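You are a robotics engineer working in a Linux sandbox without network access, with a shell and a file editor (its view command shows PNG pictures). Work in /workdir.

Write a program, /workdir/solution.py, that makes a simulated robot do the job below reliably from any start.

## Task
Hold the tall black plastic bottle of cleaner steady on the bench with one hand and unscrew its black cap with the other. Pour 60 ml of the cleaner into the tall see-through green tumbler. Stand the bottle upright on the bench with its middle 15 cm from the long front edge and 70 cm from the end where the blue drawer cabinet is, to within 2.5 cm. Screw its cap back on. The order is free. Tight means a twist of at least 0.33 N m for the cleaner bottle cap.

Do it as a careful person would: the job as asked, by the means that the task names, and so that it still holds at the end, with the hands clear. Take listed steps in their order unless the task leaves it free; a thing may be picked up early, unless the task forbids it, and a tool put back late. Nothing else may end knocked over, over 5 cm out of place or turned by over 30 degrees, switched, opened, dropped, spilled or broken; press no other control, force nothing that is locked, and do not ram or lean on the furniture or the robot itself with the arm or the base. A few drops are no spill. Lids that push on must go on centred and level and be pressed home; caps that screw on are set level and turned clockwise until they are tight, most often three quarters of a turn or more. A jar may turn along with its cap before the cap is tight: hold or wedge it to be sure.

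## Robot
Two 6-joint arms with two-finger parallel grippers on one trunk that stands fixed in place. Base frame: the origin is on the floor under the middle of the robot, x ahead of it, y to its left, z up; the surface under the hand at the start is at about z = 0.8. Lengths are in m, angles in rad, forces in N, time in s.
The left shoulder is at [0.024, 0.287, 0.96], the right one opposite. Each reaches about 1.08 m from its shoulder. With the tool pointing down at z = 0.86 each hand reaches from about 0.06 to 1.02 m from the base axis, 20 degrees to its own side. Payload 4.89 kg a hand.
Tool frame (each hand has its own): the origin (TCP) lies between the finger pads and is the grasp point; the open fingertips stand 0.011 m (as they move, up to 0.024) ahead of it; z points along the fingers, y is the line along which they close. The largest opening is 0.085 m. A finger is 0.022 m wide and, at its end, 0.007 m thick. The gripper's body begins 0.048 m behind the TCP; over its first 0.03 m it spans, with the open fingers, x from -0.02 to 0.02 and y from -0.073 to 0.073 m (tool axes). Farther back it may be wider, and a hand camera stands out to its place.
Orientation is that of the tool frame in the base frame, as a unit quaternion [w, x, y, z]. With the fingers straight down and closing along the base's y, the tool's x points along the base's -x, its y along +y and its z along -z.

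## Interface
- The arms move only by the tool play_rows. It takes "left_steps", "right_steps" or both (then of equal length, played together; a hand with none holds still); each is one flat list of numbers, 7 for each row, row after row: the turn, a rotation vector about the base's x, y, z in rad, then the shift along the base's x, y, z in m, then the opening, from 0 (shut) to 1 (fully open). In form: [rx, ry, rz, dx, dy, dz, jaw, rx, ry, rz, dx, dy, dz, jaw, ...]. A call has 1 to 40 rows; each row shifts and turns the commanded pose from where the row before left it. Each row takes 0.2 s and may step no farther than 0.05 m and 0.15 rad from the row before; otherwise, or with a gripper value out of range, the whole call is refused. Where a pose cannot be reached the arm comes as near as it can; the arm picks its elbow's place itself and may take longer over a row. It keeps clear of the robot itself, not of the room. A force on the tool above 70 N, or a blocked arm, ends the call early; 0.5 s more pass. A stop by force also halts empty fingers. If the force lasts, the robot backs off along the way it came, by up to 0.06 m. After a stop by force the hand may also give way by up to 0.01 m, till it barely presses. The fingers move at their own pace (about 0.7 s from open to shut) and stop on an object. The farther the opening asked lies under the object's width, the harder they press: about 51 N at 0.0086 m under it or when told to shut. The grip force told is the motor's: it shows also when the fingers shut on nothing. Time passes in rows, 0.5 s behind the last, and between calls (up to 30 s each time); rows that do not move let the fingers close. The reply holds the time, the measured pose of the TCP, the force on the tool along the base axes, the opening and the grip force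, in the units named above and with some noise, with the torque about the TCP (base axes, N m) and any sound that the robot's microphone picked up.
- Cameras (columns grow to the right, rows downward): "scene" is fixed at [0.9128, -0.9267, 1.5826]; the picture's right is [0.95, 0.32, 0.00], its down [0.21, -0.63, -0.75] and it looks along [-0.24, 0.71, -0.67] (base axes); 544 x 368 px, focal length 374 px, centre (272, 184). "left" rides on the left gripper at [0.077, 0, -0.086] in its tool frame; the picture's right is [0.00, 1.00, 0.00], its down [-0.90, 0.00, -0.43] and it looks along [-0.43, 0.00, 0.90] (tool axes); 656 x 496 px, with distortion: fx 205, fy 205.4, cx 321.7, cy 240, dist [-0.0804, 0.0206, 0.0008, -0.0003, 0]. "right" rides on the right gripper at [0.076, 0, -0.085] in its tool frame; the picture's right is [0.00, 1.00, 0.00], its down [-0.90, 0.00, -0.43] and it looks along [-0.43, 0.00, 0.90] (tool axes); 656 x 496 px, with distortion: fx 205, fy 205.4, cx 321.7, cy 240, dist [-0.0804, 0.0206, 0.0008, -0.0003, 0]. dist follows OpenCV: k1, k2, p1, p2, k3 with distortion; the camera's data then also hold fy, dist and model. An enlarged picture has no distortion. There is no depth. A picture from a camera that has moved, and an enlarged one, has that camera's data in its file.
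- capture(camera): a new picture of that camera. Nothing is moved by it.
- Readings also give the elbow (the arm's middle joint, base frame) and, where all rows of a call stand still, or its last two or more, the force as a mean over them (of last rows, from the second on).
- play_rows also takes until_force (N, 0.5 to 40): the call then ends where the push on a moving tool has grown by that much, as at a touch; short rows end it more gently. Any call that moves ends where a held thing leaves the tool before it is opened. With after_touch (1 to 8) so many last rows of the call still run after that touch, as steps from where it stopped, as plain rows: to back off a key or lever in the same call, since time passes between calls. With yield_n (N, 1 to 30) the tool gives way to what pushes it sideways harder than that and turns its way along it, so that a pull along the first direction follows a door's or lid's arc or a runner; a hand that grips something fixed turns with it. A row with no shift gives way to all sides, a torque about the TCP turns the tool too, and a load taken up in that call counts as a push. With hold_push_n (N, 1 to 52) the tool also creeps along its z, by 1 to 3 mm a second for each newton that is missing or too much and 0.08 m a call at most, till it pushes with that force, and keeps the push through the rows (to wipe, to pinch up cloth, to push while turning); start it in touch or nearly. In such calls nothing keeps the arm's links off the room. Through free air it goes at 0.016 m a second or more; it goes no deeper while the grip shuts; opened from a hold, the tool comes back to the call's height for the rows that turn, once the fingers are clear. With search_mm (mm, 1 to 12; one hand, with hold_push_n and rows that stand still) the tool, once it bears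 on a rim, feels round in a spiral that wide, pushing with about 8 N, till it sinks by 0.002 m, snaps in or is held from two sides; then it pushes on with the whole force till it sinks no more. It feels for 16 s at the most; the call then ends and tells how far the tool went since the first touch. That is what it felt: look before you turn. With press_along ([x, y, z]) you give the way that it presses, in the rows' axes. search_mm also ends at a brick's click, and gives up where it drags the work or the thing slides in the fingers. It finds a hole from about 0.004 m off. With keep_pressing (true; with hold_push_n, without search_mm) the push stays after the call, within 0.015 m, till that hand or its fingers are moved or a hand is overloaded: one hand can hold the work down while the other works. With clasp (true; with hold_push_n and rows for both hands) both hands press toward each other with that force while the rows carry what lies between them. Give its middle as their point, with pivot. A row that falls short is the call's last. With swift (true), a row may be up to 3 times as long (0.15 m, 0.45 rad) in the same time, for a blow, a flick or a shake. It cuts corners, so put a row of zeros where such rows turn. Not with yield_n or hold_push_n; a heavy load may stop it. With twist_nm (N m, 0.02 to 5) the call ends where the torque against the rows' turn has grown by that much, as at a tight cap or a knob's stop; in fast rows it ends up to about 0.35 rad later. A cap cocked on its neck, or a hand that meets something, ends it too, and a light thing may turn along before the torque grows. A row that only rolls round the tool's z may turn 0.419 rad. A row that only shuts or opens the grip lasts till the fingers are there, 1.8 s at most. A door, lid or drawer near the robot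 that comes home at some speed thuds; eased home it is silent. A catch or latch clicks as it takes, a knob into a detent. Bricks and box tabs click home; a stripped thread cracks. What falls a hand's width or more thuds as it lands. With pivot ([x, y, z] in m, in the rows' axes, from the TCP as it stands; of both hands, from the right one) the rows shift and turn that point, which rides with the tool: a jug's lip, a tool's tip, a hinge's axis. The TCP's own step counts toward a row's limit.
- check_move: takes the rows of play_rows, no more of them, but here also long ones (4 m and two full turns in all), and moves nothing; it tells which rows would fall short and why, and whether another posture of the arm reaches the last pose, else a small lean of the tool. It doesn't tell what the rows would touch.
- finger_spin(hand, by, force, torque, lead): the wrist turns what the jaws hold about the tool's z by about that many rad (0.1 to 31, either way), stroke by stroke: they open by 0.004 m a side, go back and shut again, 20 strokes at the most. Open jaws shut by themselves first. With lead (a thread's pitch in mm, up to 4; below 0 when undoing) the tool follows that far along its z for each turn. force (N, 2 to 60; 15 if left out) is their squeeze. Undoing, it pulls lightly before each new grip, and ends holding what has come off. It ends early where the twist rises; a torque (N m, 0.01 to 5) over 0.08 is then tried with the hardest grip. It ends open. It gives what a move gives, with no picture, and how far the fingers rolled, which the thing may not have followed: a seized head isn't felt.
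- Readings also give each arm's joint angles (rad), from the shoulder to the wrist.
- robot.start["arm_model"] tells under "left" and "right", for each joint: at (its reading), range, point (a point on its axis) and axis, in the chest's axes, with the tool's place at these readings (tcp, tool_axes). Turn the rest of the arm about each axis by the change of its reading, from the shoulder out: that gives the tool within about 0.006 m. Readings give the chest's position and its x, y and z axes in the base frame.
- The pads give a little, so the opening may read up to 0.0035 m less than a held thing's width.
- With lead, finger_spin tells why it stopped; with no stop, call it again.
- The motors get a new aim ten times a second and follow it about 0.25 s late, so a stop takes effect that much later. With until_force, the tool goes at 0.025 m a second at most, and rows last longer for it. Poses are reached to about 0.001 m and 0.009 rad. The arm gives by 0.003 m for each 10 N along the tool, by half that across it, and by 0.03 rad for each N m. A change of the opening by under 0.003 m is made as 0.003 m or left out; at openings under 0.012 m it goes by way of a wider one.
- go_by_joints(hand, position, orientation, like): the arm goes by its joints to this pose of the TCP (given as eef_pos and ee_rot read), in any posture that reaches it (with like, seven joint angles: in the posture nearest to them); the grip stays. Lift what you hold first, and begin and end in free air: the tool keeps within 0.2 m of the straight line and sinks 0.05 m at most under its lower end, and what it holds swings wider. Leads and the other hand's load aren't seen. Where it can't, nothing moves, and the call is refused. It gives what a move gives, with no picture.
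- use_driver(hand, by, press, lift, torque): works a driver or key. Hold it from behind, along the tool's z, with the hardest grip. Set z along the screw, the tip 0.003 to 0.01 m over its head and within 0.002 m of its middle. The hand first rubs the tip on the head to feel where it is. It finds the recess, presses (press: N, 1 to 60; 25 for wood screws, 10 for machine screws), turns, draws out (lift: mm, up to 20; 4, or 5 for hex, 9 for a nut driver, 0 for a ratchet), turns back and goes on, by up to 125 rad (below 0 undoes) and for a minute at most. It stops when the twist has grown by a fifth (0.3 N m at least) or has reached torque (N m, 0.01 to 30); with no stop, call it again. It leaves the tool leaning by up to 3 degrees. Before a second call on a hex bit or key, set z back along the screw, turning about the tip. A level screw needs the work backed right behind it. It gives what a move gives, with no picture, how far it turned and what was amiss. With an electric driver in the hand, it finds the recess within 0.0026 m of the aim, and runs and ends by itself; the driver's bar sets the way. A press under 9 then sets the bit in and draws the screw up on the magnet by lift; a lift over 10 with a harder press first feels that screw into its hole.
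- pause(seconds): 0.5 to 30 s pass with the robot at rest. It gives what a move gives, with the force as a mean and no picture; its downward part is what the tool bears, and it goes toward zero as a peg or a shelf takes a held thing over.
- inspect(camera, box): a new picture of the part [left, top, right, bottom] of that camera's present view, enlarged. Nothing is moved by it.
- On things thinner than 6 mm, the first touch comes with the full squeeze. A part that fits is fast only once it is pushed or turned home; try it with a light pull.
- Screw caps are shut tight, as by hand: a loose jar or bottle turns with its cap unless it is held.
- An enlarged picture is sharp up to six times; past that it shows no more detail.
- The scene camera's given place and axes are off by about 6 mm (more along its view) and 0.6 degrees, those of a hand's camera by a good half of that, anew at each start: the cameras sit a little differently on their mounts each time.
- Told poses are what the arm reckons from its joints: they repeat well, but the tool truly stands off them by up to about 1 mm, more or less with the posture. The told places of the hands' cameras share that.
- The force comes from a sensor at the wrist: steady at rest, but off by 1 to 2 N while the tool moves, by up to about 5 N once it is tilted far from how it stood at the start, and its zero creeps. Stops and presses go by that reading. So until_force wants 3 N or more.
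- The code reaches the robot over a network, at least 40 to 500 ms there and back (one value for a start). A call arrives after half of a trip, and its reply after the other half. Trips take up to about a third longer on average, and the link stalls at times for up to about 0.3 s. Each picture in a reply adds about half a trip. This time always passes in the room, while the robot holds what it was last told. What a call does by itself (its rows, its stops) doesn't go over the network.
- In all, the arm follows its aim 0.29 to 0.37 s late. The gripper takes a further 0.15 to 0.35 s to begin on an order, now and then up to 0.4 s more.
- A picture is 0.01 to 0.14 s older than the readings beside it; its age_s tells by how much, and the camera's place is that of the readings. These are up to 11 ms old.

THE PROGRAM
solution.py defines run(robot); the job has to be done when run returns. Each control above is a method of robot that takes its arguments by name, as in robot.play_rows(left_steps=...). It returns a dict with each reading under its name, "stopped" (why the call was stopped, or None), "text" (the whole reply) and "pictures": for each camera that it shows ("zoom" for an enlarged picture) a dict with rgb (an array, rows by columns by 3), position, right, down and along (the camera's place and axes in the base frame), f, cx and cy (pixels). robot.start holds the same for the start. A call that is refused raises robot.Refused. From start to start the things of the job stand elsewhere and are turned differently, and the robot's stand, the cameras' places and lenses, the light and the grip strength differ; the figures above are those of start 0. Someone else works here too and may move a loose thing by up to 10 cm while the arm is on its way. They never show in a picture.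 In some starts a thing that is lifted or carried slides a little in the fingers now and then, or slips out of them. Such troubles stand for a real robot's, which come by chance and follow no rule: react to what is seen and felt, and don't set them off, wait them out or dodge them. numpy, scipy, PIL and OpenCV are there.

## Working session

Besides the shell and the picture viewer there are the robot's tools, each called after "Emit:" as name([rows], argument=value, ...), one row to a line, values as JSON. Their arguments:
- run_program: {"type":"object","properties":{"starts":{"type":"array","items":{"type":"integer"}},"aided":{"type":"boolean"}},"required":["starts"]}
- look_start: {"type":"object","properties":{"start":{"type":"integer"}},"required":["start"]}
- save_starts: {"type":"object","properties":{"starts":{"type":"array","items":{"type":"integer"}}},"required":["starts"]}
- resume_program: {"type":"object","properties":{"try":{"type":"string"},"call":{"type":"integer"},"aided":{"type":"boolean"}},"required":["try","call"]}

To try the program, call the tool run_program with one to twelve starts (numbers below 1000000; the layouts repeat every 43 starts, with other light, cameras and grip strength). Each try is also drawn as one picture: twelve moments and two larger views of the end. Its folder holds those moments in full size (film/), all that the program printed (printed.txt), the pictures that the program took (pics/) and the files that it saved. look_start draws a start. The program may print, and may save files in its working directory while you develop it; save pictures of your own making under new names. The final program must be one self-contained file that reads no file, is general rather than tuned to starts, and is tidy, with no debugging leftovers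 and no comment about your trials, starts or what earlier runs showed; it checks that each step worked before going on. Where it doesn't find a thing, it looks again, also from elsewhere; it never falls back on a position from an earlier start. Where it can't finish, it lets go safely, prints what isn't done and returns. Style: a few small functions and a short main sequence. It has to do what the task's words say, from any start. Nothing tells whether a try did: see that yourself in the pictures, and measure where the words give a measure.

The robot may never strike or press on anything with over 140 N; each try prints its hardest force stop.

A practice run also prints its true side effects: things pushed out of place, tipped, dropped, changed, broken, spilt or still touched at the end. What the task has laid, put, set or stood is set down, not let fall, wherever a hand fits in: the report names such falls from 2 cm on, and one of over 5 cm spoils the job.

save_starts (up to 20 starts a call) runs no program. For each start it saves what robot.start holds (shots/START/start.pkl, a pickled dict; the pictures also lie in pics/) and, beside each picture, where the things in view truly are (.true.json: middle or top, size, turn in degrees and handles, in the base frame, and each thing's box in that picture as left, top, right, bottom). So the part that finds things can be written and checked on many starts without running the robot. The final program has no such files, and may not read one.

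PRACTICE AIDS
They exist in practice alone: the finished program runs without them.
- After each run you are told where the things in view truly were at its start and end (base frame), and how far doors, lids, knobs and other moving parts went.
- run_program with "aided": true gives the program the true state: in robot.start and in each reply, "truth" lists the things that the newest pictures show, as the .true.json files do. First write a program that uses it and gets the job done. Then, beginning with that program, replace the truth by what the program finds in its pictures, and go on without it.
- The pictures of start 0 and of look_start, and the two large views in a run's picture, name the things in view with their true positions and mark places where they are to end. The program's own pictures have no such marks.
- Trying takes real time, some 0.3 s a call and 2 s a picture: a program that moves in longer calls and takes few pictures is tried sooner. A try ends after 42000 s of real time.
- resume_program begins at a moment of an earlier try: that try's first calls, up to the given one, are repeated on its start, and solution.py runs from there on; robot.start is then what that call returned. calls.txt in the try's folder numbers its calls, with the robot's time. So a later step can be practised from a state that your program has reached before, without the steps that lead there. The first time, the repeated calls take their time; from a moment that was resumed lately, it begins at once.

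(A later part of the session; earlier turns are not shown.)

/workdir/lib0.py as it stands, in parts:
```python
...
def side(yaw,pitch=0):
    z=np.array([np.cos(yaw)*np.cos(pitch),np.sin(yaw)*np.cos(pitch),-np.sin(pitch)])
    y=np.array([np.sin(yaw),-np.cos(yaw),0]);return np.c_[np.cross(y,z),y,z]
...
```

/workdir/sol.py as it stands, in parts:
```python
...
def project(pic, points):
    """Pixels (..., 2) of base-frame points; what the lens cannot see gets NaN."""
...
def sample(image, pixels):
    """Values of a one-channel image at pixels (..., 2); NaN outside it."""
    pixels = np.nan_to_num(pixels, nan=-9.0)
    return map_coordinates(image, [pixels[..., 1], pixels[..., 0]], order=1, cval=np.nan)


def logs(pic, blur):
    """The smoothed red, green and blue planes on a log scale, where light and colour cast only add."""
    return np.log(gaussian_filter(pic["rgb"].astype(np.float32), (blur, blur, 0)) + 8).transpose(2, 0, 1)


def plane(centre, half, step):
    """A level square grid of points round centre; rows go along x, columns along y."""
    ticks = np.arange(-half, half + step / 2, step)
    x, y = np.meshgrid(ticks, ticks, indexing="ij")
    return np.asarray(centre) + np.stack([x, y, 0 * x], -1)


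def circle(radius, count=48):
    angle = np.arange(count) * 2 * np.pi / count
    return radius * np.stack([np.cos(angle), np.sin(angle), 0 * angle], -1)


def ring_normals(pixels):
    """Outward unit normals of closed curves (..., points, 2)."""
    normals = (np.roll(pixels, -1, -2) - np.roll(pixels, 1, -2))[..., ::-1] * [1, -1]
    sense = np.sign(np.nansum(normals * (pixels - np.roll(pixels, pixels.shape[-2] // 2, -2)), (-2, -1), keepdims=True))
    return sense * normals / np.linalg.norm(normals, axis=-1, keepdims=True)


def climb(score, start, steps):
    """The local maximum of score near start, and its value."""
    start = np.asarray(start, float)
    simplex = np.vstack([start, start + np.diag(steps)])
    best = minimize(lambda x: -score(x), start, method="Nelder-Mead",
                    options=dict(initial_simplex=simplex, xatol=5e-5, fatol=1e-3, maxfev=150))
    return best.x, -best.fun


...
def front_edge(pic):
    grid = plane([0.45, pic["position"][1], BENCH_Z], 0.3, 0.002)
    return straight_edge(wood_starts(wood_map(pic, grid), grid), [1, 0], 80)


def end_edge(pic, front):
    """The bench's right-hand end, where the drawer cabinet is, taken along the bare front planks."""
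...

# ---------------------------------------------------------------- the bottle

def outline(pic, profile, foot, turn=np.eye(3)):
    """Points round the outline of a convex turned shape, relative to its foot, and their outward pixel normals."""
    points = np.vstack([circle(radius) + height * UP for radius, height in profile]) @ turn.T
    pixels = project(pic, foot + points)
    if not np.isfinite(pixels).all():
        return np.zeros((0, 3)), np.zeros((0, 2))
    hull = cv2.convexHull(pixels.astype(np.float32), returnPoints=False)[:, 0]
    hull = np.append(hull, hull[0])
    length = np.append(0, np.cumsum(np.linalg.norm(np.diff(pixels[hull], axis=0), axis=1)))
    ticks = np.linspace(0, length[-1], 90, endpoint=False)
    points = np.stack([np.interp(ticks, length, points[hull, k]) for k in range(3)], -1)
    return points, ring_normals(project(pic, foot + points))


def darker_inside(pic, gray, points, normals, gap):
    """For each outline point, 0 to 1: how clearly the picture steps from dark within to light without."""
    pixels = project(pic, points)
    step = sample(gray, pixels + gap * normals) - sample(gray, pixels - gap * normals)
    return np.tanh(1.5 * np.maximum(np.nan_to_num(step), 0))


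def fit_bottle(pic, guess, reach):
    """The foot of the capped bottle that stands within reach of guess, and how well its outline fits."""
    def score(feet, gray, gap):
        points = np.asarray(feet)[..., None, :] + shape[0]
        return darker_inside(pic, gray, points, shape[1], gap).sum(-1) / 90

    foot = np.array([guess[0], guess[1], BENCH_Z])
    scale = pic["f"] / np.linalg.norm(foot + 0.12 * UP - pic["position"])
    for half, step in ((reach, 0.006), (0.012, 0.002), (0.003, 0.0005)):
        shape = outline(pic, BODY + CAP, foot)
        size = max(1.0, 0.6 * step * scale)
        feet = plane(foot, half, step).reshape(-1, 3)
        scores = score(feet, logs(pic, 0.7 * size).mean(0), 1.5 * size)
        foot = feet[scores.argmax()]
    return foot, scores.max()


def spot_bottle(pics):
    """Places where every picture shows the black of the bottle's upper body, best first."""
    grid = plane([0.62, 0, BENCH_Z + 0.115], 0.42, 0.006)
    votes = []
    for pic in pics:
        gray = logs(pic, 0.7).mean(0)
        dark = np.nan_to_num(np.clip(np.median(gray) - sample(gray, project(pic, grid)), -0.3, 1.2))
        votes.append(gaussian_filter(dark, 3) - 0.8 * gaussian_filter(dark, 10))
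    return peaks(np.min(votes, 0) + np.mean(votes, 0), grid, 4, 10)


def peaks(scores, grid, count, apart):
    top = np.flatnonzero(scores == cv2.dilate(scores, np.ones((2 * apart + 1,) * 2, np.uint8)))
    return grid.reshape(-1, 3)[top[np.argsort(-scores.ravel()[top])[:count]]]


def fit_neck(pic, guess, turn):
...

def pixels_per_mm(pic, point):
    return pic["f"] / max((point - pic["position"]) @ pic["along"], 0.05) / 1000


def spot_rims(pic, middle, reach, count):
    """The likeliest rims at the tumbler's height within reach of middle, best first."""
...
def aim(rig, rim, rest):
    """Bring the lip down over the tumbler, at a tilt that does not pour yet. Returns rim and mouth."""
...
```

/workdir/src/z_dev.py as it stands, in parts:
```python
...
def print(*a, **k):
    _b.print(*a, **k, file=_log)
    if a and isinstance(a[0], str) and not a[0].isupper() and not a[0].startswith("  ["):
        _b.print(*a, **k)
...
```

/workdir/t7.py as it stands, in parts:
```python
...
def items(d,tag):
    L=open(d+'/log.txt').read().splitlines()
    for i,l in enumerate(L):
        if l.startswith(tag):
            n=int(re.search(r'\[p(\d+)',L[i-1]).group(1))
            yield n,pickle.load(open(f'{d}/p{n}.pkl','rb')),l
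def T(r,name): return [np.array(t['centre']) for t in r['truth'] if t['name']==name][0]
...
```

```bash
cd /workdir && cp -r src src_v1 && cat > src/a_head.py <<'E'
"""Unscrew the cleaner bottle, pour 60 ml into the green tumbler, stand the bottle at its place and cap it.

The right hand works from above: it measures the bench, brings the bottle and handles the cap.
The left hand works from the side: it holds the bottle, pours, and reads the level in the tumbler.
Lengths are in m, angles in rad, amounts in ml.
"""
import cv2
import numpy as np
from scipy.ndimage import gaussian_filter, map_coordinates
from scipy.optimize import brentq, minimize
from scipy.spatial.transform import Rotation

# The job.
AMOUNT = 60.0
FROM_FRONT, FROM_END = 0.15, 0.70
TWIST = 0.5

# The things; their shapes are (radius, height over the foot).
UP = np.array([0.0, 0.0, 1.0])
BENCH_Z = 0.80
BODY = [(0.034, 0.0), (0.034, 0.130), (0.0245, 0.146), (0.0123, 0.153)]
NECK = [(0.0123, 0.153), (0.0123, 0.165)]
CAP = [(0.016, 0.1545), (0.016, 0.1675)]
NECK_RADIUS, BOTTLE_HEIGHT = NECK[1]
WALL, EMPTY_GRAMS, PITCH_MM = 0.001, 52, 3
TUMBLER_INSIDE = [(0.0168, 0.004), (0.0234, 0.0915)]
RIM_RADIUS, RIM_HEIGHT = 0.02465, 0.0915

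# The grips: heights over the bottle's foot, and the middle of its mouth in the left tool's axes.
ROW_TIME, FULL_OPENING = 0.2, 0.085
CAP_GRIP, BODY_GRIP, BODY_OPENING = 0.177, 0.075, 0.055
MOUTH = np.array([BOTTLE_HEIGHT - BODY_GRIP, 0, -0.011])
HOLD_YAW, POUR_YAW = -1.0, -0.8
CAP_YAW = HOLD_YAW + np.pi / 2
CARRY_Z = 1.0

# The pour: the flow is WEIR * head ** 2, and at a smaller head than BRISK_HEAD it tends to run down the neck.
WEIR, BRISK_HEAD, LIP_BACK = 3.1e5, 0.0062, 0.004


class Failure(Exception):
    """A step that could not be done."""


E
python3 - <<'E'
s=open('/workdir/src/b_vision.py').read()
s=s.replace('''def plane(centre''','''def pixels_per_mm(pic, point):
    return pic["f"] / max((point - pic["position"]) @ pic["along"], 0.05) / 1000


def plane(centre''')
s=s.replace('''def ring_normals''','''def drum(centre, radius, below=0.0, above=0.0):
    """Points on an upright drum round centre."""
    return np.vstack([centre + circle(radius, 12) + height * UP for height in (-below, above)])


def ring_normals''')
s=s.replace('''    sense = np.sign(np.nansum(normals * (pixels - np.roll(pixels, pixels.shape[-2] // 2, -2)), (-2, -1), keepdims=True))
''','''    across = pixels - np.roll(pixels, pixels.shape[-2] // 2, -2)
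    sense = np.sign(np.nansum(normals * across, (-2, -1), keepdims=True))
''')
i=s.index('def peaks');pk=s[i:];s=s[:i]
s=s.replace('''def climb(''',pk.rstrip().replace('apart):\n','apart):\n    """The grid points of the highest local maxima, best first."""\n')+'\n\n\ndef climb(')
i=s.index('def darker_inside')
s=s[:i]+'''def darker_inside(pic, gray, points, normals, gap):
    """For each outline point, by how much the picture steps from dark within to light without."""
    pixels = project(pic, points)
    return np.maximum(np.nan_to_num(sample(gray, pixels + gap * normals) - sample(gray, pixels - gap * normals)), 0)


def outline_score(pic, places, shape, size):
    """Up to 1: how well a dark shape's outline fits at each of the places, to within size pixels."""
    steps = darker_inside(pic, logs(pic, 0.7 * size).mean(0), places[:, None] + shape[0], shape[1], 1.5 * size)
    return np.tanh(1.5 * steps).sum(-1) / OUTLINE_POINTS


def spot_bottle(pics):
    """Places where every picture shows the black of the bottle's upper body, best first."""
    grid = plane([0.62, 0, BENCH_Z + 0.115], 0.42, 0.006)
    votes = []
    for pic in pics:
        gray = logs(pic, 0.7).mean(0)
        dark = np.nan_to_num(np.clip(np.median(gray) - sample(gray, project(pic, grid)), -0.3, 1.2))
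        votes.append(gaussian_filter(dark, 3) - 0.8 * gaussian_filter(dark, 10))
    return peaks(np.min(votes, 0) + np.mean(votes, 0), grid, 4, 10)


def fit_bottle(pic, guess, reach):
    """The foot of the capped bottle that stands within reach of guess, and how well its outline fits."""
    foot = at_height(guess, BENCH_Z)
    scale = pic["f"] / np.linalg.norm(foot + 0.12 * UP - pic["position"])
    for half, step in ((reach, 0.006), (0.012, 0.002), (0.003, 0.0005)):
        feet = plane(foot, half, step).reshape(-1, 3)
        scores = outline_score(pic, feet, outline(pic, BODY + CAP, foot), max(1.0, 0.6 * step * scale))
        foot = feet[scores.argmax()]
    return foot, scores.max()


def fit_part(pic, profile, guess, turn, ways, reach):
    """The top of the neck or cap, within reach of guess along the ways, and its fit; turn's z is its axis."""
    def sharpness(shift):
        return np.sum(darker_inside(pic, gray, guess + shift @ ways + shape[0], shape[1], 0.25 * scale) ** 0.7)

    shape = outline(pic, [(radius, height - profile[-1][1]) for radius, height in profile], guess, turn)
    scale = pixels_per_mm(pic, guess)
    ticks = np.arange(-reach, reach + 1e-4, 0.0015)
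    shifts = np.stack(np.meshgrid(*[ticks] * len(ways)), -1).reshape(-1, len(ways))
    scores = outline_score(pic, guess + shifts @ ways, shape, 0.8 * scale)
    gray = gaussian_filter(pic["rgb"].mean(-1), 0.15 * scale)
    shift, _ = max((climb(sharpness, start) for start in shifts[np.argsort(-scores)[:8]]), key=lambda fit: fit[1])
    return guess + shift @ ways, scores.max()


'''
s=s.replace('''def climb(score, start, steps):
    """The local maximum of score near start, and its value."""
    start = np.asarray(start, float)
    simplex = np.vstack([start, start + np.diag(steps)])
''','''def climb(score, start):
    """The local maximum of score within millimetres of start, and its value."""
    simplex = np.vstack([start, start + 0.001 * np.eye(len(start))])
''')
s=s.replace("ticks = np.linspace(0, length[-1], 90, endpoint=False)","ticks = np.linspace(0, length[-1], OUTLINE_POINTS, endpoint=False)")
s=s.replace("# ---------------------------------------------------------------- the bottle\n","# ---------------------------------------------------------------- the bottle\n\nOUTLINE_POINTS = 90\n\n")
s=s.replace('''def plane(centre''','''def at_height(point, z):
    return np.array([point[0], point[1], z])


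def plane(centre''')
open('/workdir/src/b_vision.py','w').write(s)
E
cat > src/c_vision2.py <<'E'
# ---------------------------------------------------------------- the tumbler

def rim_score(pic, gray, centres, gap):
    """Up to 1: how clearly a thin pale level ring of the tumbler's size shows round each of the centres."""
    pixels = project(pic, centres[..., None, :] + circle(RIM_RADIUS))
    normals = gap * ring_normals(pixels)
    ridge = sample(gray, pixels) - np.maximum(sample(gray, pixels + normals), sample(gray, pixels - normals))
    return np.tanh(4 * np.maximum(np.nan_to_num(ridge), -0.05)).mean(-1)


def spot_rims(pic, middle, reach, count):
    """The likeliest rims at the tumbler's height within reach of middle, best first."""
    middle = at_height(middle, BENCH_Z + RIM_HEIGHT)
    scale = pixels_per_mm(pic, middle)
    gray = logs(pic, max(0.7, scale)).mean(0)
    grid = plane(middle, reach, 0.002)
    return peaks(np.array([rim_score(pic, gray, row, max(2.0, 3 * scale)) for row in grid]), grid, count, 8)


def fit_rim(pic, guess, reach):
    """The middle of the rim within reach of guess, in three dimensions, and how clearly it shows."""
    guess = spot_rims(pic, guess, reach, 1)[0]
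    scale = pixels_per_mm(pic, guess)
    sight = (guess - pic["position"]) / np.linalg.norm(guess - pic["position"])
    starts = np.arange(-0.016, 0.0161, 0.002)[:, None, None, None] * sight + plane(guess, 0.004, 0.001)
    starts = starts.reshape(-1, 3)
    gray, gap = logs(pic, max(0.7, 0.45 * scale)).mean(0), max(2.0, 1.6 * scale)
    return climb(lambda centre: rim_score(pic, gray, centre, gap), starts[rim_score(pic, gray, starts, gap).argmax()])


def align_rim(pic, rim):
    """The known rim, shifted a little across the line of sight to where this picture shows it."""
    scale = pixels_per_mm(pic, rim)
    across = np.cross(UP, rim - pic["position"])
    ticks = np.arange(-0.003, 0.0031, 0.00025)
    rims = (rim + ticks[:, None, None] * across / np.linalg.norm(across) + ticks[:, None] * UP).reshape(-1, 3)
    return rims[rim_score(pic, logs(pic, 0.3 * scale).mean(0), rims, 1.3 * scale).argmax()]


def greenness(pic, rim):
    """How much greener the tumbler's wall is than its colourless rim."""
    red, green, _ = logs(pic, 1.0)
    wall = rim + np.vstack([circle(0.01) - depth * UP for depth in (0.02, 0.03, 0.04)])
    tint = [np.nanmedian(sample(green - red, project(pic, p))) for p in (wall, rim + circle(RIM_RADIUS))]
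    return tint[0] - tint[1]


def inner_radius(depth):
    (low, floor), (high, top) = TUMBLER_INSIDE
    return low + (high - low) * depth / (top - floor)


def millilitres(depth):
    low, high = inner_radius(0), inner_radius(depth)
    return 1e6 * np.pi * depth * (low * low + low * high + high * high) / 3


def read_level(pic, rim):
    """The amount in the tumbler, from the pale disc of its surface; None if none shows above the stained foot."""
    depths = np.arange(0.018, 0.08, 0.0002)
    heights = depths + TUMBLER_INSIDE[0][1] - RIM_HEIGHT
    discs = inner_radius(depths)[:, None, None] * circle(1, 120) + heights[:, None, None] * UP
    pixels, scale = project(pic, align_rim(pic, rim) + discs), pixels_per_mm(pic, rim)
    gray, outward = logs(pic, 0.3 * scale).mean(0), 0.5 * scale * ring_normals(pixels)
    scores = np.tanh(np.nan_to_num(sample(gray, pixels - outward) - sample(gray, pixels + outward)) / 0.06).mean(1)
    print("LEVEL", millilitres(depths[scores.argmax()]), scores.max(), rim, align_rim(pic, rim) - rim)
    return millilitres(depths[scores.argmax()]) if scores.max() > 0.3 else None


E
cat > src/d_flow.py <<'E'
# ---------------------------------------------------------------- how the bottle pours

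def bottle_radius(height):
    return np.interp(height, *np.transpose(BODY + NECK[1:])[::-1])


def held_volume(tilt, head):
    """The amount in the bottle at this tilt when its surface stands head above the lip."""
    height = np.linspace(0.002, BOTTLE_HEIGHT, 82)
    radius = bottle_radius(height) - WALL
    wet = (np.asarray(head)[..., None] + (height[-1] - height) * np.cos(tilt)) / np.sin(tilt) - radius[-1]
    part = np.clip(wet / radius, -1, 1)
    area = radius ** 2 * (np.arccos(-part) + part * np.sqrt(1 - part ** 2))
    return 1e6 * area.mean(-1) * (height[-1] - height[0])


def solve(rising, value, low, high):
    """Where between low and high a rising function reaches value, or comes nearest to it."""
    value = np.clip(value, rising(low), rising(high))
    return brentq(lambda x: rising(x) - value, low, high, xtol=1e-3 * (high - low) / 4)


def tilt_for(volume, head):
    """The tilt at which that amount stands head above the lip."""
    return solve(lambda tilt: -held_volume(tilt, head), -volume, 0.5, 1.9)


def outflow(volume, tilts):
    """The amount that runs over the lip while the bottle takes one tilt a row."""
    heads, step = np.linspace(0, 0.02, 21), 0.04
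    times = np.arange(0, ROW_TIME * (len(tilts) - 1), step)
    left = volume
    for tilt in np.interp(times, ROW_TIME * np.arange(len(tilts)), tilts):
        left -= step * WEIR * np.interp(left, held_volume(tilt, heads), heads) ** 2
    return volume - left


def plan_dip(volume, rest, wanted):
    """The tilts, one a row, of a brisk dip from rest and back that pours the wanted amount."""
    def dip(tilt, hold):
        return np.concatenate([rest + ramp * (tilt - rest), [tilt] * hold, rest + ramp[-2::-1] * (tilt - rest)])

    brisk = tilt_for(volume - wanted / 2, BRISK_HEAD)
    ramp = np.linspace(0, 1, int((brisk + 0.02 - rest) / 0.14) + 2)
    hold = next((rows for rows in range(24) if outflow(volume, dip(brisk, rows)) >= wanted), 24)
    return dip(solve(lambda tilt: outflow(volume, dip(tilt, hold)), wanted, rest, brisk + 0.02), hold)


def lip_height(tilt):
    """How far over the rim the lip has to be for the bottle's shoulder to clear it."""
    down = np.linspace(0, 0.06, 61)
    out = bottle_radius(BOTTLE_HEIGHT - down) - NECK_RADIUS
    back, drop = down * np.sin(tilt) - out * np.cos(tilt), down * np.cos(tilt) + out * np.sin(tilt)
    return drop[back < RIM_RADIUS - LIP_BACK + 0.003].max() + 0.005


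E
cat > src/e_rig.py <<'E'
# ---------------------------------------------------------------- the robot

def turned(axis, angle):
    return Rotation.from_rotvec(angle * np.asarray(axis, float)).as_matrix()


def from_above(yaw):
    """Tool axes that point down; at yaw 0 the camera is on the robot's side."""
    return turned(UP, yaw) @ np.diag([-1.0, 1.0, -1.0])


def from_side(yaw, pitch=0.0, tilt=0.0):
    """Tool axes that point toward yaw, camera on top; tilt tips a held bottle to the left."""
    level = np.array([[0.0, 0.0, 1.0], [0.0, -1.0, 0.0], [1.0, 0.0, 0.0]])
    return turned(UP, yaw) @ turned([0, 1, 0], pitch) @ level @ turned(UP, -tilt)


class Rig:
    """The robot with its latest readings, its commanded poses and what is known of its cameras."""

    def __init__(self, robot):
        self.robot, self.now, hands = robot, robot.start, ("left", "right")
        self.aim = {hand: self.pose(hand) for hand in hands}
        self.jaw = {hand: min(1.0, self.width(hand) / FULL_OPENING) for hand in hands}
        self.lens = {hand: (robot.start["pictures"][hand], *self.pose(hand)) for hand in hands}
        self.camera_error = {hand: np.zeros(3) for hand in hands}

    def call(self, name, **arguments):
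        reply = getattr(self.robot, name)(**arguments)
        self.now = {**self.now, **reply}
        return reply

    def pose(self, hand):
        turn = Rotation.from_quat(np.roll(self.now[hand + "_ee_rot"], -1))
        return np.array(self.now[hand + "_eef_pos"]), turn.as_matrix()

    def width(self, hand):
        return self.now[hand + "_width"]

    def holds(self, hand):
        """Whether the left fingers are shut on the bottle's body, or the right ones on its cap."""
        low, high = (0.060, 0.070) if hand == "left" else (0.028, 0.036)
        return low < self.width(hand) < high and self.jaw[hand] * FULL_OPENING < low

    def play(self, hand, poses, **options):
        """Go through (position, axes) poses, one a row. Returns why it stopped, or None."""
        rows = [[*Rotation.from_matrix(b[1] @ a[1].T).as_rotvec(), *(b[0] - a[0]), self.jaw[hand]]
                for a, b in zip([self.aim[hand], *poses], poses)]
        for first in range(0, len(rows), 40):
            steps = np.ravel(rows[first:first + 40]).tolist()
            stopped = self.call("play_rows", **{hand + "_steps": steps}, **options)["stopped"]
            if stopped:
                break
        self.aim[hand] = self.pose(hand) if stopped or "hold_push_n" in options else poses[-1]
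        return stopped

    def line(self, hand, position, axes=None, step=0.04, swing=0.12):
        """The poses of a straight way from where the hand is."""
        here, now = self.aim[hand]
        turn = np.zeros(3) if axes is None else Rotation.from_matrix(axes @ now.T).as_rotvec()
        count = int(max(np.linalg.norm(position - here) / step, np.linalg.norm(turn) / swing)) + 1
        return [(here + k / count * (position - here), turned(turn, k / count) @ now) for k in range(1, count + 1)]

    def move(self, hand, position, axes=None, step=0.04, swing=0.12):
        """Go straight through free air, and arrive."""
        stopped = self.play(hand, self.line(hand, position, axes, step, swing))
        if stopped or np.linalg.norm(self.pose(hand)[0] - position) > 0.01:
            raise Failure(f"the {hand} hand did not get to {np.round(position, 2)}: {stopped or 'out of reach'}")

    def shift(self, hand, by, step=0.02):
        self.move(hand, self.aim[hand][0] + by, step=step)

    def feel(self, hand, position, force):
        """Go slowly toward position; true if it was stopped on the way, as by a touch."""
        axes = self.aim[hand][1]
        stopped = self.play(hand, self.line(hand, position, step=0.003), until_force=force)
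        self.aim[hand] = self.aim[hand][0], axes
        return bool(stopped)

    def grip(self, hand, opening):
        self.jaw[hand] = opening / FULL_OPENING
        self.play(hand, [self.aim[hand]])

    def spin(self, by, torque):
        """Turn the cap along its thread with the right hand."""
        reply = self.call("finger_spin", hand="right", by=by, force=30, torque=torque, lead=np.sign(by) * PITCH_MM)
        self.aim["right"] = self.pose("right")
        print("SPIN", reply["stopped"], reply.get("fingers rolled"), self.pose("right")[0], self.width("right"), self.width("left"))
        return reply

    def load(self, hand):
        """The downward force on the hand, averaged over many small moves, since each leaves another error."""
        forces = []
        for k in range(24):
            self.shift(hand, 0.004 * (-1) ** k * UP)
            forces.append(-self.now[hand + "_ft_force"][2])
        print("LOAD", hand, np.mean(forces), np.std(forces))
        return np.mean(forces)

    def look(self, hand, points=None):
        """A picture from the hand's camera: whole, or enlarged to just hold these points."""
        here, axes = self.pose(hand)
        lens, then, axes_then = self.lens[hand]
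        pixels = np.array([np.nan]) if points is None else project(lens, (points - here) @ axes @ axes_then.T + then)
        if np.isfinite(pixels).any():
            size = np.array(lens["rgb"].shape[1::-1])
            low, high = np.clip(np.nanmin(pixels, 0), 0, size), np.clip(np.nanmax(pixels, 0), 0, size)
            half = size * max(((high - low) / size).max(), 1 / 6) / 2
            middle = np.clip((low + high) / 2, half, size - half)
            box = [int(edge) for edge in (*(middle - half), *(middle + half))]
            pic = self.call("inspect", camera=hand, box=box)["pictures"]["zoom"]
        else:
            pic = self.call("capture", camera=hand)["pictures"][hand]
        return {**pic, "position": pic["position"] - axes @ self.camera_error[hand]}


E
cat > src/f_steps.py <<'E'
# ---------------------------------------------------------------- finding things

def find_goal(rig):
    """Measure the bench's front edge and cabinet end from above its corner; returns the bottle's place."""
    rough = [front_edge(rig.robot.start["pictures"][hand]) for hand in ("left", "right")]
    x, y = np.mean([edge[1] for edge in rough if edge] or [0.35]) + 0.14, -0.6
    for _ in range(6):
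        rig.move("right", np.array([x, y, 1.12]), from_above(0))
        pic = rig.look("right")
        front = front_edge(pic)
        end = front and end_edge(pic, front)
        print("EDGES", front, end)
        if not end:
            x, y = x + (0 if front else 0.04), max(y - 0.12, -0.9)
            continue
        corner = np.linalg.solve([front[0], end[0]], [front[1], end[1]])
        if abs(y - corner[1] - 0.1) < 0.07:
            rig.move("right", np.array([x, min(y + 0.55, -0.25), 1.12]))
            front = front_edge(rig.look("right")) or front
            print("MIDDLE", front)
            return at_height(np.linalg.solve([front[0], end[0]], [front[1] + FROM_FRONT, end[1] + FROM_END]), BENCH_Z)
        x, y = corner + [0.14, 0.1]
    raise Failure("the bench's corner was not found")


def search_tumbler(rig, views, middle, reach):
    """Look round middle from one pose of the left hand after another; returns the middle of the tumbler's rim."""
    for position, axes in views:
        rig.move("left", position, axes, step=0.02, swing=0.06)
        for spot in spot_rims(rig.look("left", drum(middle, reach)), middle, reach, 4):
            pic = rig.look("left", drum(spot, 0.045, 0.07))
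            rim, score = fit_rim(pic, spot, 0.012)
            print("RIM", spot, rim, score, greenness(pic, rim))
            if score > 0.45 and greenness(pic, rim) > 0.03:
                return rim
    raise Failure("the tumbler was not found")


def find_tumbler(rig, goal):
    """Turn the left hand to its sideways posture and search the back of the bench with it."""
    views = [(np.array([0.62, y, 1.15]), from_side(yaw, 0.35)) for y, yaw in ((0.32, -0.4), (0.2, -0.1), (0.25, -0.8))]
    rig.call("go_by_joints", hand="left", position=views[0][0].tolist(), like=[-0.2, 0, 0, 2.0, 0.3, -1.1, 0],
             orientation=np.roll(Rotation.from_matrix(views[0][1]).as_quat(), 1).tolist())
    rig.aim["left"] = views[0]
    rim = search_tumbler(rig, views, at_height(goal + [0.4, 0.25, 0], BENCH_Z + RIM_HEIGHT), 0.24)
    rig.move("left", np.array([0.6, 0.42, 1.1]), from_side(-0.2))
    return rim


def find_bottle(rig):
    """The foot of the capped bottle, on which two pictures from above agree."""
    pics = []
    for x, y in ((0.5, -0.25), (0.5, -0.05), (0.6, -0.2), (0.45, 0.05), (0.55, -0.35)):
        rig.move("right", np.array([x, y, 1.17]), from_above(0))
        pics = pics[-1:] + [rig.look("right")]
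        for spot in spot_bottle(pics) if len(pics) == 2 else []:
            (other, first), (foot, second) = (fit_bottle(pic, spot, 0.03) for pic in pics)
            print("FOUND", other, first, foot, second)
            if first + second > 0.85 and np.linalg.norm(foot - other) < 0.015:
                return foot
    raise Failure("the bottle was not found")


def see_bottle(rig, guess):
    """The capped bottle's foot, as the right camera shows it near guess; or None."""
    foot, score = fit_bottle(rig.look("right"), guess, 0.13)
    print("BOTTLE", foot, score)
    return foot if score > 0.3 else None


def see_part(rig, profile, guess, turn, ways, reach):
    """The top of the neck or cap, as the left camera shows it near guess; or None."""
    size = reach + 0.017
    top, score = fit_part(rig.look("left", drum(guess, size, size, size)), profile, guess, turn, ways, reach)
    print("PART", "cap" if profile is CAP else "neck", top, top - guess, score)
    return top if score > 0.3 else None


def see_mouth(rig, last):
    """The middle of the held bottle's mouth in the left tool's axes, near where it last was."""
    for _ in range(2):
        here, axes = rig.pose("left")
        mouth = see_part(rig, NECK, here + axes @ last, axes[:, [1, 2, 0]], np.eye(3), 0.018)
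        if mouth is not None and rig.holds("left"):
            print("MOUTH", (mouth - here) @ axes)
            return (mouth - here) @ axes
        rig.shift("left", 0.01 * UP)
    raise Failure("the bottle's open neck is not seen in the left hand")


# ---------------------------------------------------------------- bringing the bottle

def centre_over_bottle(rig, foot):
    """Look down on the bottle from two sides, which also gives the right camera's own error. Returns its foot."""
    sides = from_above(CAP_YAW - 2.4), from_above(CAP_YAW)
    for _ in range(5):
        seen = []
        for axes in sides:
            rig.move("right", foot + 0.25 * UP, axes, swing=0.14)
            seen.append(see_bottle(rig, foot))
        if seen[0] is None or seen[1] is None:
            foot = find_bottle(rig)
            continue
        error = np.append(np.linalg.solve((sides[0] - sides[1])[:2, :2], (seen[0] - seen[1])[:2]), 0)
        print("ERROR", error)
        if np.linalg.norm(error) < 0.012 and np.linalg.norm(seen[1] - foot) < 0.025:
            rig.camera_error["right"] += error
            return seen[1] - sides[1] @ error
        foot = seen[1]
    raise Failure("the bottle's place could not be measured")


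def take_by_cap(rig, foot):
    """Come down over the standing bottle and close the right hand on its cap; false if it is not there."""
    for height in (0.205, CAP_GRIP):
        touched = rig.feel("right", foot + height * UP, 4)
        seen = see_bottle(rig, foot)
        if touched or seen is None or np.linalg.norm(seen - foot) > 0.006:
            return False
    rig.grip("right", 0)
    return rig.holds("right")


def bring_bottle(rig, goal):
    """Carry the shut bottle by its cap to the goal, where both hands reach it. Returns about how much it holds."""
    for _ in range(5):
        rig.grip("right", 0.065)
        rig.move("right", at_height(rig.pose("right")[0], BENCH_Z + 0.25), step=0.02)
        foot = centre_over_bottle(rig, find_bottle(rig))
        tare = rig.load("right")
        try:
            if not take_by_cap(rig, foot):
                continue
            rig.shift("right", 0.016 * UP, step=0.006)
            volume = (rig.load("right") - tare) / 9.81 * 1000 - EMPTY_GRAMS
            rig.move("right", goal + (CAP_GRIP + 0.016) * UP, step=0.015)
        except Failure as trouble:
            print("Taking the bottle again:", trouble)
            continue
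        if rig.feel("right", goal + (CAP_GRIP - 0.012) * UP, 3) and rig.holds("right") and volume > AMOUNT:
            print("SET", rig.pose("right")[0], volume)
            return volume
    raise Failure("the bottle could not be carried to its place")


# ---------------------------------------------------------------- holding it

def body_grip(foot, back=0.0):
    """The left hand's pose on the standing bottle's body, or so far back from it."""
    axes = from_side(HOLD_YAW)
    return foot + BOTTLE_HEIGHT * UP - axes @ (MOUTH + [0, 0, back]), axes


def close_on_body(rig, foot):
    """Slide the open left hand round the bottle and close it, no farther than a firm grip needs."""
    rig.move("left", *body_grip(foot, 0.07), step=0.02)
    if rig.feel("left", body_grip(foot)[0], 4):
        rig.shift("left", -0.004 * from_side(HOLD_YAW)[:, 2])
    rig.grip("left", BODY_OPENING)
    if not rig.holds("left"):
        raise Failure("the left hand does not hold the bottle")


def hold_bottle(rig, goal):
    """Pass the standing bottle from the right hand to the left. Returns its foot."""
    rig.grip("right", 0.055)
    rig.move("left", body_grip(goal, 0.13)[0] + [0.05, 0.05, 0.12], from_side(HOLD_YAW))
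    rig.move("left", *body_grip(goal, 0.11), step=0.03)
    foot = see_bottle(rig, goal)
    if foot is None or np.linalg.norm(foot - goal) > 0.02:
        raise Failure("the bottle does not stand where it was put")
    close_on_body(rig, foot)
    return foot


def retake_open_bottle(rig):
    """Let the open bottle stand free, find it from the side and take it afresh. Returns its foot."""
    here, axes = rig.pose("left")
    foot = at_height(here + axes @ MOUTH, BENCH_Z)
    rig.grip("left", FULL_OPENING)
    rig.shift("left", -0.11 * axes[:, 2])
    for _ in range(4):
        rig.move("left", *body_grip(foot, 0.11), step=0.02)
        mouth = see_part(rig, NECK, foot + BOTTLE_HEIGHT * UP, np.eye(3), np.eye(3)[:2], 0.08)
        if mouth is None:
            rig.shift("left", -0.05 * axes[:, 2])
            mouth = see_part(rig, NECK, foot + BOTTLE_HEIGHT * UP, np.eye(3), np.eye(3)[:2], 0.12)
        if mouth is None:
            break
        aimed, foot = foot, at_height(mouth, BENCH_Z)
        if np.linalg.norm(foot - aimed) < 0.006:
            close_on_body(rig, foot)
            return foot
    raise Failure("the open bottle is not found standing")


def lift_bottle(rig):
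    """Lift straight up, so that the open bottle comes down on its foot and can be taken again should it slip."""
    for _ in range(4):
        rig.play("left", rig.line("left", at_height(rig.aim["left"][0], CARRY_Z), step=0.008))
        if rig.holds("left"):
            return
        print("The bottle slipped; taking it again.")
        retake_open_bottle(rig)
    raise Failure("the bottle keeps slipping")


def stand_bottle(rig, goal):
    """Set the open bottle down flat at the goal and keep hold of it. Returns its foot."""
    grip, axes = body_grip(goal)
    rig.move("left", at_height(rig.aim["left"][0], CARRY_Z), step=0.015)
    rig.move("left", at_height(grip, CARRY_Z), axes, step=0.02, swing=0.05)
    rig.play("left", rig.line("left", grip + 0.05 * UP, step=0.01))
    for _ in range(4):
        if rig.holds("left") and rig.feel("left", grip - 0.03 * UP, 3) and rig.holds("left"):
            here, axes = rig.pose("left")
            mouth = here + axes @ MOUTH
            seen = see_part(rig, NECK, mouth, np.eye(3), np.eye(3), 0.018)
            print("STAND", here - grip)
            if seen is not None and max(np.linalg.norm(seen - mouth), abs(here[2] - grip[2])) < 0.003:
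                return at_height(seen, BENCH_Z)
        retake_open_bottle(rig)
        rig.play("left", rig.line("left", rig.aim["left"][0] + 0.01 * UP, step=0.005))
        if rig.holds("left"):
            rig.play("left", rig.line("left", grip + 0.01 * UP, step=0.008))
    raise Failure("the bottle could not be stood at its place")


# ---------------------------------------------------------------- the cap

def roll_back(rig):
    """Undo the right wrist's roll, the way round that its joint allows."""
    joints = rig.now["right_joint angles"]
    here, axes = rig.aim["right"]
    rig.play("right", [(here, axes @ turned(UP, k / 16 * (joints[0] - CAP_YAW - joints[6]))) for k in range(1, 17)])


def spin_off(rig, seat):
    """Unscrew the cap and lift it clear of the neck."""
    for _ in range(3):
        rig.spin(-12, 1.5)
        if abs(rig.width("right") - 2 * CAP[0][0]) < 0.004:
            rig.jaw["right"] = 0.0
            rig.move("right", seat + 0.03 * UP, step=0.008)
            roll_back(rig)
            return
    raise Failure("the cap does not come off")


def unscrew(rig, foot):
    """Take the cap off and keep it aside. The bared neck, whose place is known, gives the left camera's error."""
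    seat = foot + CAP_GRIP * UP
    rig.move("right", seat, from_above(CAP_YAW), step=0.005)
    spin_off(rig, seat)
    rig.move("right", seat + [0, -0.18, 0.03], from_above(CAP_YAW), step=0.02)
    here, axes = rig.pose("left")
    rig.camera_error["left"] = see_mouth(rig, MOUTH) - (foot + BOTTLE_HEIGHT * UP - here) @ axes
    print("LEFTERROR", rig.camera_error["left"])


def see_cap(rig, foot):
    """Show the held cap to the left camera; returns how far it has slid in the fingers."""
    for aside in ([0.04, 0.05, 0.05], [0.03, -0.05, 0.07]):
        rig.move("right", foot + CAP_GRIP * UP + from_side(HOLD_YAW) @ aside, from_above(CAP_YAW), step=0.02)
        here, axes = rig.pose("right")
        top = here + (CAP[1][1] - CAP_GRIP) * UP
        seen = see_part(rig, CAP, top, np.eye(3), axes.T[[0, 2]], 0.018)
        if seen is not None and rig.holds("right"):
            return seen - top
    raise Failure("the cap is not seen in the right hand")


def screw_on(rig, foot):
    """Set the cap on the neck by feel, let it settle level, and turn it until it is tight."""
    seat = foot + CAP_GRIP * UP
    for _ in range(4):
        slid = see_cap(rig, foot)
        rig.move("right", at_height(seat - slid, seat[2] + 0.04), step=0.02)
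        rig.move("right", seat - slid + 0.015 * UP, step=0.008)
        rig.play("right", [rig.aim["right"]] * 6, hold_push_n=6, search_mm=7)
        cap = rig.pose("right")[0] + slid
        print("SEATED", cap - seat, slid)
        if cap[2] > seat[2] + 0.0075:
            rig.shift("right", 0.025 * UP, step=0.008)
            continue
        rig.grip("right", 0.048)
        rig.move("right", at_height(seat, seat[2] + 0.003), from_above(CAP_YAW), step=0.005)
        reply = rig.spin(12, TWIST)
        if "torque asked" in (reply["stopped"] or "") and abs(reply["fingers rolled"]) > 3.5:
            rig.grip("right", 0.06)
            return
        spin_off(rig, seat)
    raise Failure("the cap could not be screwed on")


# ---------------------------------------------------------------- pouring

def pour_pose(rim, mouth, tilt, lift=0.0):
    """The left hand's pose that has the bottle's lip just over the tumbler at this tilt."""
    axes = from_side(POUR_YAW, tilt=tilt)
    lip = rim + LIP_BACK * from_side(POUR_YAW)[:, 1] + (lip_height(tilt) + lift) * UP
    return lip - axes @ (mouth - [0, NECK_RADIUS, 0]), axes


def before_tumbler(rim, aside=0.0):
    """A pose that holds the bottle upright, well in front of the tumbler and above all that stands there."""
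    return at_height(rim + [-0.3, aside, 0], CARRY_Z), from_side(POUR_YAW)


def aim_lip(rig, rim, mouth, rest):
    """Bring the lip down over the tumbler by sight, at a tilt that does not pour yet. Returns rim and mouth."""
    for _ in range(4):
        for lift in (0.06, 0.02):
            rig.move("left", *pour_pose(rim, mouth, rest, lift), step=0.012, swing=0.04)
            mouth = see_mouth(rig, mouth)
            seen, score = fit_rim(rig.look("left", drum(rim, 0.045, 0.06, 0.01)), rim, 0.02)
            print("NEAR", seen, score)
            if score < 0.4:
                break
            rim = seen
        else:
            rig.move("left", *pour_pose(rim, mouth, rest), step=0.006)
            return rim, mouth
        rig.move("left", at_height(rig.aim["left"][0], CARRY_Z), step=0.012)
        rim = search_tumbler(rig, [before_tumbler(rim, aside) for aside in (0, -0.12, 0.1)], rim, 0.14)
    raise Failure("the lip could not be brought over the tumbler")


def gauge(rig, rim):
    """Back away, to see the liquid's surface at the flat angle where it shines, and read the amount."""
    rig.shift("left", from_side(POUR_YAW) @ [0, 0.05, -0.17], step=0.015)
    for _ in range(2):
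        rig.call("pause", seconds=3)
        level = read_level(rig.look("left", drum(rim, 0.032, 0.095, 0.01)), rim)
        if level is not None:
            return level
        rig.shift("left", from_side(POUR_YAW) @ [0, 0.015, -0.05], step=0.015)
    return None


def pour(rig, rim, volume):
    """Pour in brisk dips; the level after each tells how full the bottle really is. Returns the amount poured."""
    rim = search_tumbler(rig, [before_tumbler(rim, aside) for aside in (0, -0.12, 0.1)], rim, 0.14)
    rest = min(tilt_for(volume, 0) - 0.12, 1.35)
    mouth, poured, unseen = MOUTH, 0.0, 0
    for _ in range(7):
        rim, mouth = aim_lip(rig, rim, mouth, rest)
        tilts = plan_dip(volume, rest, min(AMOUNT - 1 - poured, 35))
        stopped = rig.play("left", [pour_pose(rim, mouth, tilt) for tilt in tilts[[0, 0, 0, *range(len(tilts))]]])
        if stopped:
            raise Failure(f"the pour was stopped: {stopped}")
        rig.call("pause", seconds=3)
        level = gauge(rig, rim)
        print("DIP", [round(volume, 1), np.round(tilts, 4).tolist(), round(outflow(volume, tilts), 1), level])
        print("dip: volume", round(volume), "expected", round(outflow(volume, tilts), 1), "level", level)
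        if level is None:
            unseen += 1
            if unseen > 1 or poured:
                raise Failure("the level in the tumbler cannot be read")
            level = 12.0
        if level > AMOUNT - 3.5:
            return level
        gain, poured = max(level - poured, 1), level
        volume = solve(lambda before: outflow(before, tilts), gain, volume - 100, volume + 100) - gain
    raise Failure(f"only {poured:.0f} ml came out")


# ---------------------------------------------------------------- the job

def let_go(rig):
    """Set down whatever a hand still holds in the air, open both hands and take them clear."""
    for hand, opening, lowest in (("right", 0.06, BENCH_Z + 0.02), ("left", FULL_OPENING, BENCH_Z + 0.055)):
        try:
            if rig.holds(hand):
                if hand == "left" and rig.pose(hand)[1][2, 0] < 0.99:
                    rig.move(hand, at_height(rig.aim[hand][0], CARRY_Z), from_side(POUR_YAW), step=0.015, swing=0.05)
                rig.feel(hand, at_height(rig.aim[hand][0], lowest), 3)
            rig.grip(hand, opening)
            rig.shift(hand, -0.11 * rig.aim[hand][1][:, 2])
        except (Failure, rig.robot.Refused) as trouble:
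            print(f"The {hand} hand could not get clear:", trouble)


def run(robot):
    rig = Rig(robot)
    undone = ["unscrewing the cap", "pouring 60 ml", "standing the bottle at its place", "screwing the cap on"]
    try:
        goal = find_goal(rig)
        print("GOAL", goal)
        rim = find_tumbler(rig, goal)
        volume = bring_bottle(rig, goal)
        unscrew(rig, hold_bottle(rig, goal))
        undone.remove("unscrewing the cap")
        lift_bottle(rig)
        try:
            print(f"Poured {pour(rig, rim, volume):.0f} ml.")
            undone.remove("pouring 60 ml")
        except Failure as trouble:
            print("Trouble:", trouble)
        foot = stand_bottle(rig, goal)
        undone.remove("standing the bottle at its place")
        screw_on(rig, foot)
        undone.remove("screwing the cap on")
    except (Failure, robot.Refused) as trouble:
        print("Trouble:", trouble)
    let_go(rig)
    print("Not done: " + ", ".join(undone) + "." if undone else "Done.")
E
cat > build.sh <<'E'
cd /workdir; cat src/[a-f]_*.py > sol.py
if [ "$1" = final ]; then grep -vE '^\s*print\("([A-Z]+"|dip:)' sol.py > solution.py; else cat sol.py src/z_dev.py > solution.py; fi
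python3 -c "import solution"; rm -f log.txt
E
sh build.sh; cat > t12.py <<'E'
from t7 import *
import time
for s in (0,3,4,5,6,7,8):
    d=f'runs/017_start{s}';out=[]
    its=list(items(d,'MOUTH'))
    for n,(p,r),l in [its[0],its[3],its[-2]]:
        here,ax=pose(r);true=T(r,'cleaner bottle')+0.0825*ax[:,0];t=time.time()
        m,sc=fit_part(p,NECK,here+ax@[0.09,0,0.002],ax[:,[1,2,0]],np.eye(3),0.018)
        out.append(np.r_[(m-true)@ax*1000,sc*100])
    print(s,*out,round(time.time()-t,2))
for V,w in ((240,35),(190,35),(160,24),(140,4),(320,35),(100,35)):
    rest=min(tilt_for(V,0)-0.12,1.35);t=time.time();T_=plan_dip(V,rest,w);print(V,w,np.degrees(T_[[0,1,2,3]]),len(T_),round(outflow(V,T_),1),np.abs(np.diff(T_)).max().round(3),round(lip_height(rest),4),round(lip_height(T_.max()),4),round(time.time()-t,2))
E
python3 t12.py
```

```text
0 [-1.7  0.5 -0.9 79.9] [-0.5  0.7 -1.3 78.8] [-0.4  1.3 -0.9 79.1] 0.33
3 [ 3.1 -1.8 -4.9 78.7] [ 2.4 -1.7 -5.9 87.4] [ 2.5 -2.1 -6.  86.4] 0.26
4 [ 1.8  2.6 11.8 83. ] [-1.2  0.7 -5.5 71.8] [ 0.7 -0.1 -6.8 62.9] 0.23
5 [-3.9  1.3  5.5 82.8] [-3.3  0.7  4.9 78.9] [-3.5 -0.3  4.7 80.5] 0.27
6 [-1.8  2.   4.6 82.6] [-1.8  1.1  2.6 82.3] [-1.6  1.   2.7 81.6] 0.23
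7 [-3.9  0.3 -1.4 79.7] [-4.1 -0.9 -2.4 78.4] [-3.7  0.1 -2.1 78.1] 0.27
8 [-1.8 -0.6  8.  80.7] [-2.5  0.3  2.4 80.5] [-2.1  0.1  1.4 79.9] 0.23
240 35 [76.1 82.1 88.1 88.1] 21 35.0 0.104 0.0287 0.021 0.08
190 35 [77.3 84.4 91.4 91.4] 21 35.0 0.123 0.0283 0.019 0.09
160 24 [77.3 82.6 87.9 93.1] 17 24.0 0.092 0.0283 0.0178 0.06
140 4 [77.3 82.6 87.9 93.2] 9 4.0 0.092 0.0283 0.0177 0.02
320 35 [70.7 76.7 82.7 82.7] 21 35.0 0.105 0.0344 0.0238 0.07
100 35 [77.3 84.3 91.2 98.1] 24 35.0 0.121 0.0283 0.0153 0.08
```

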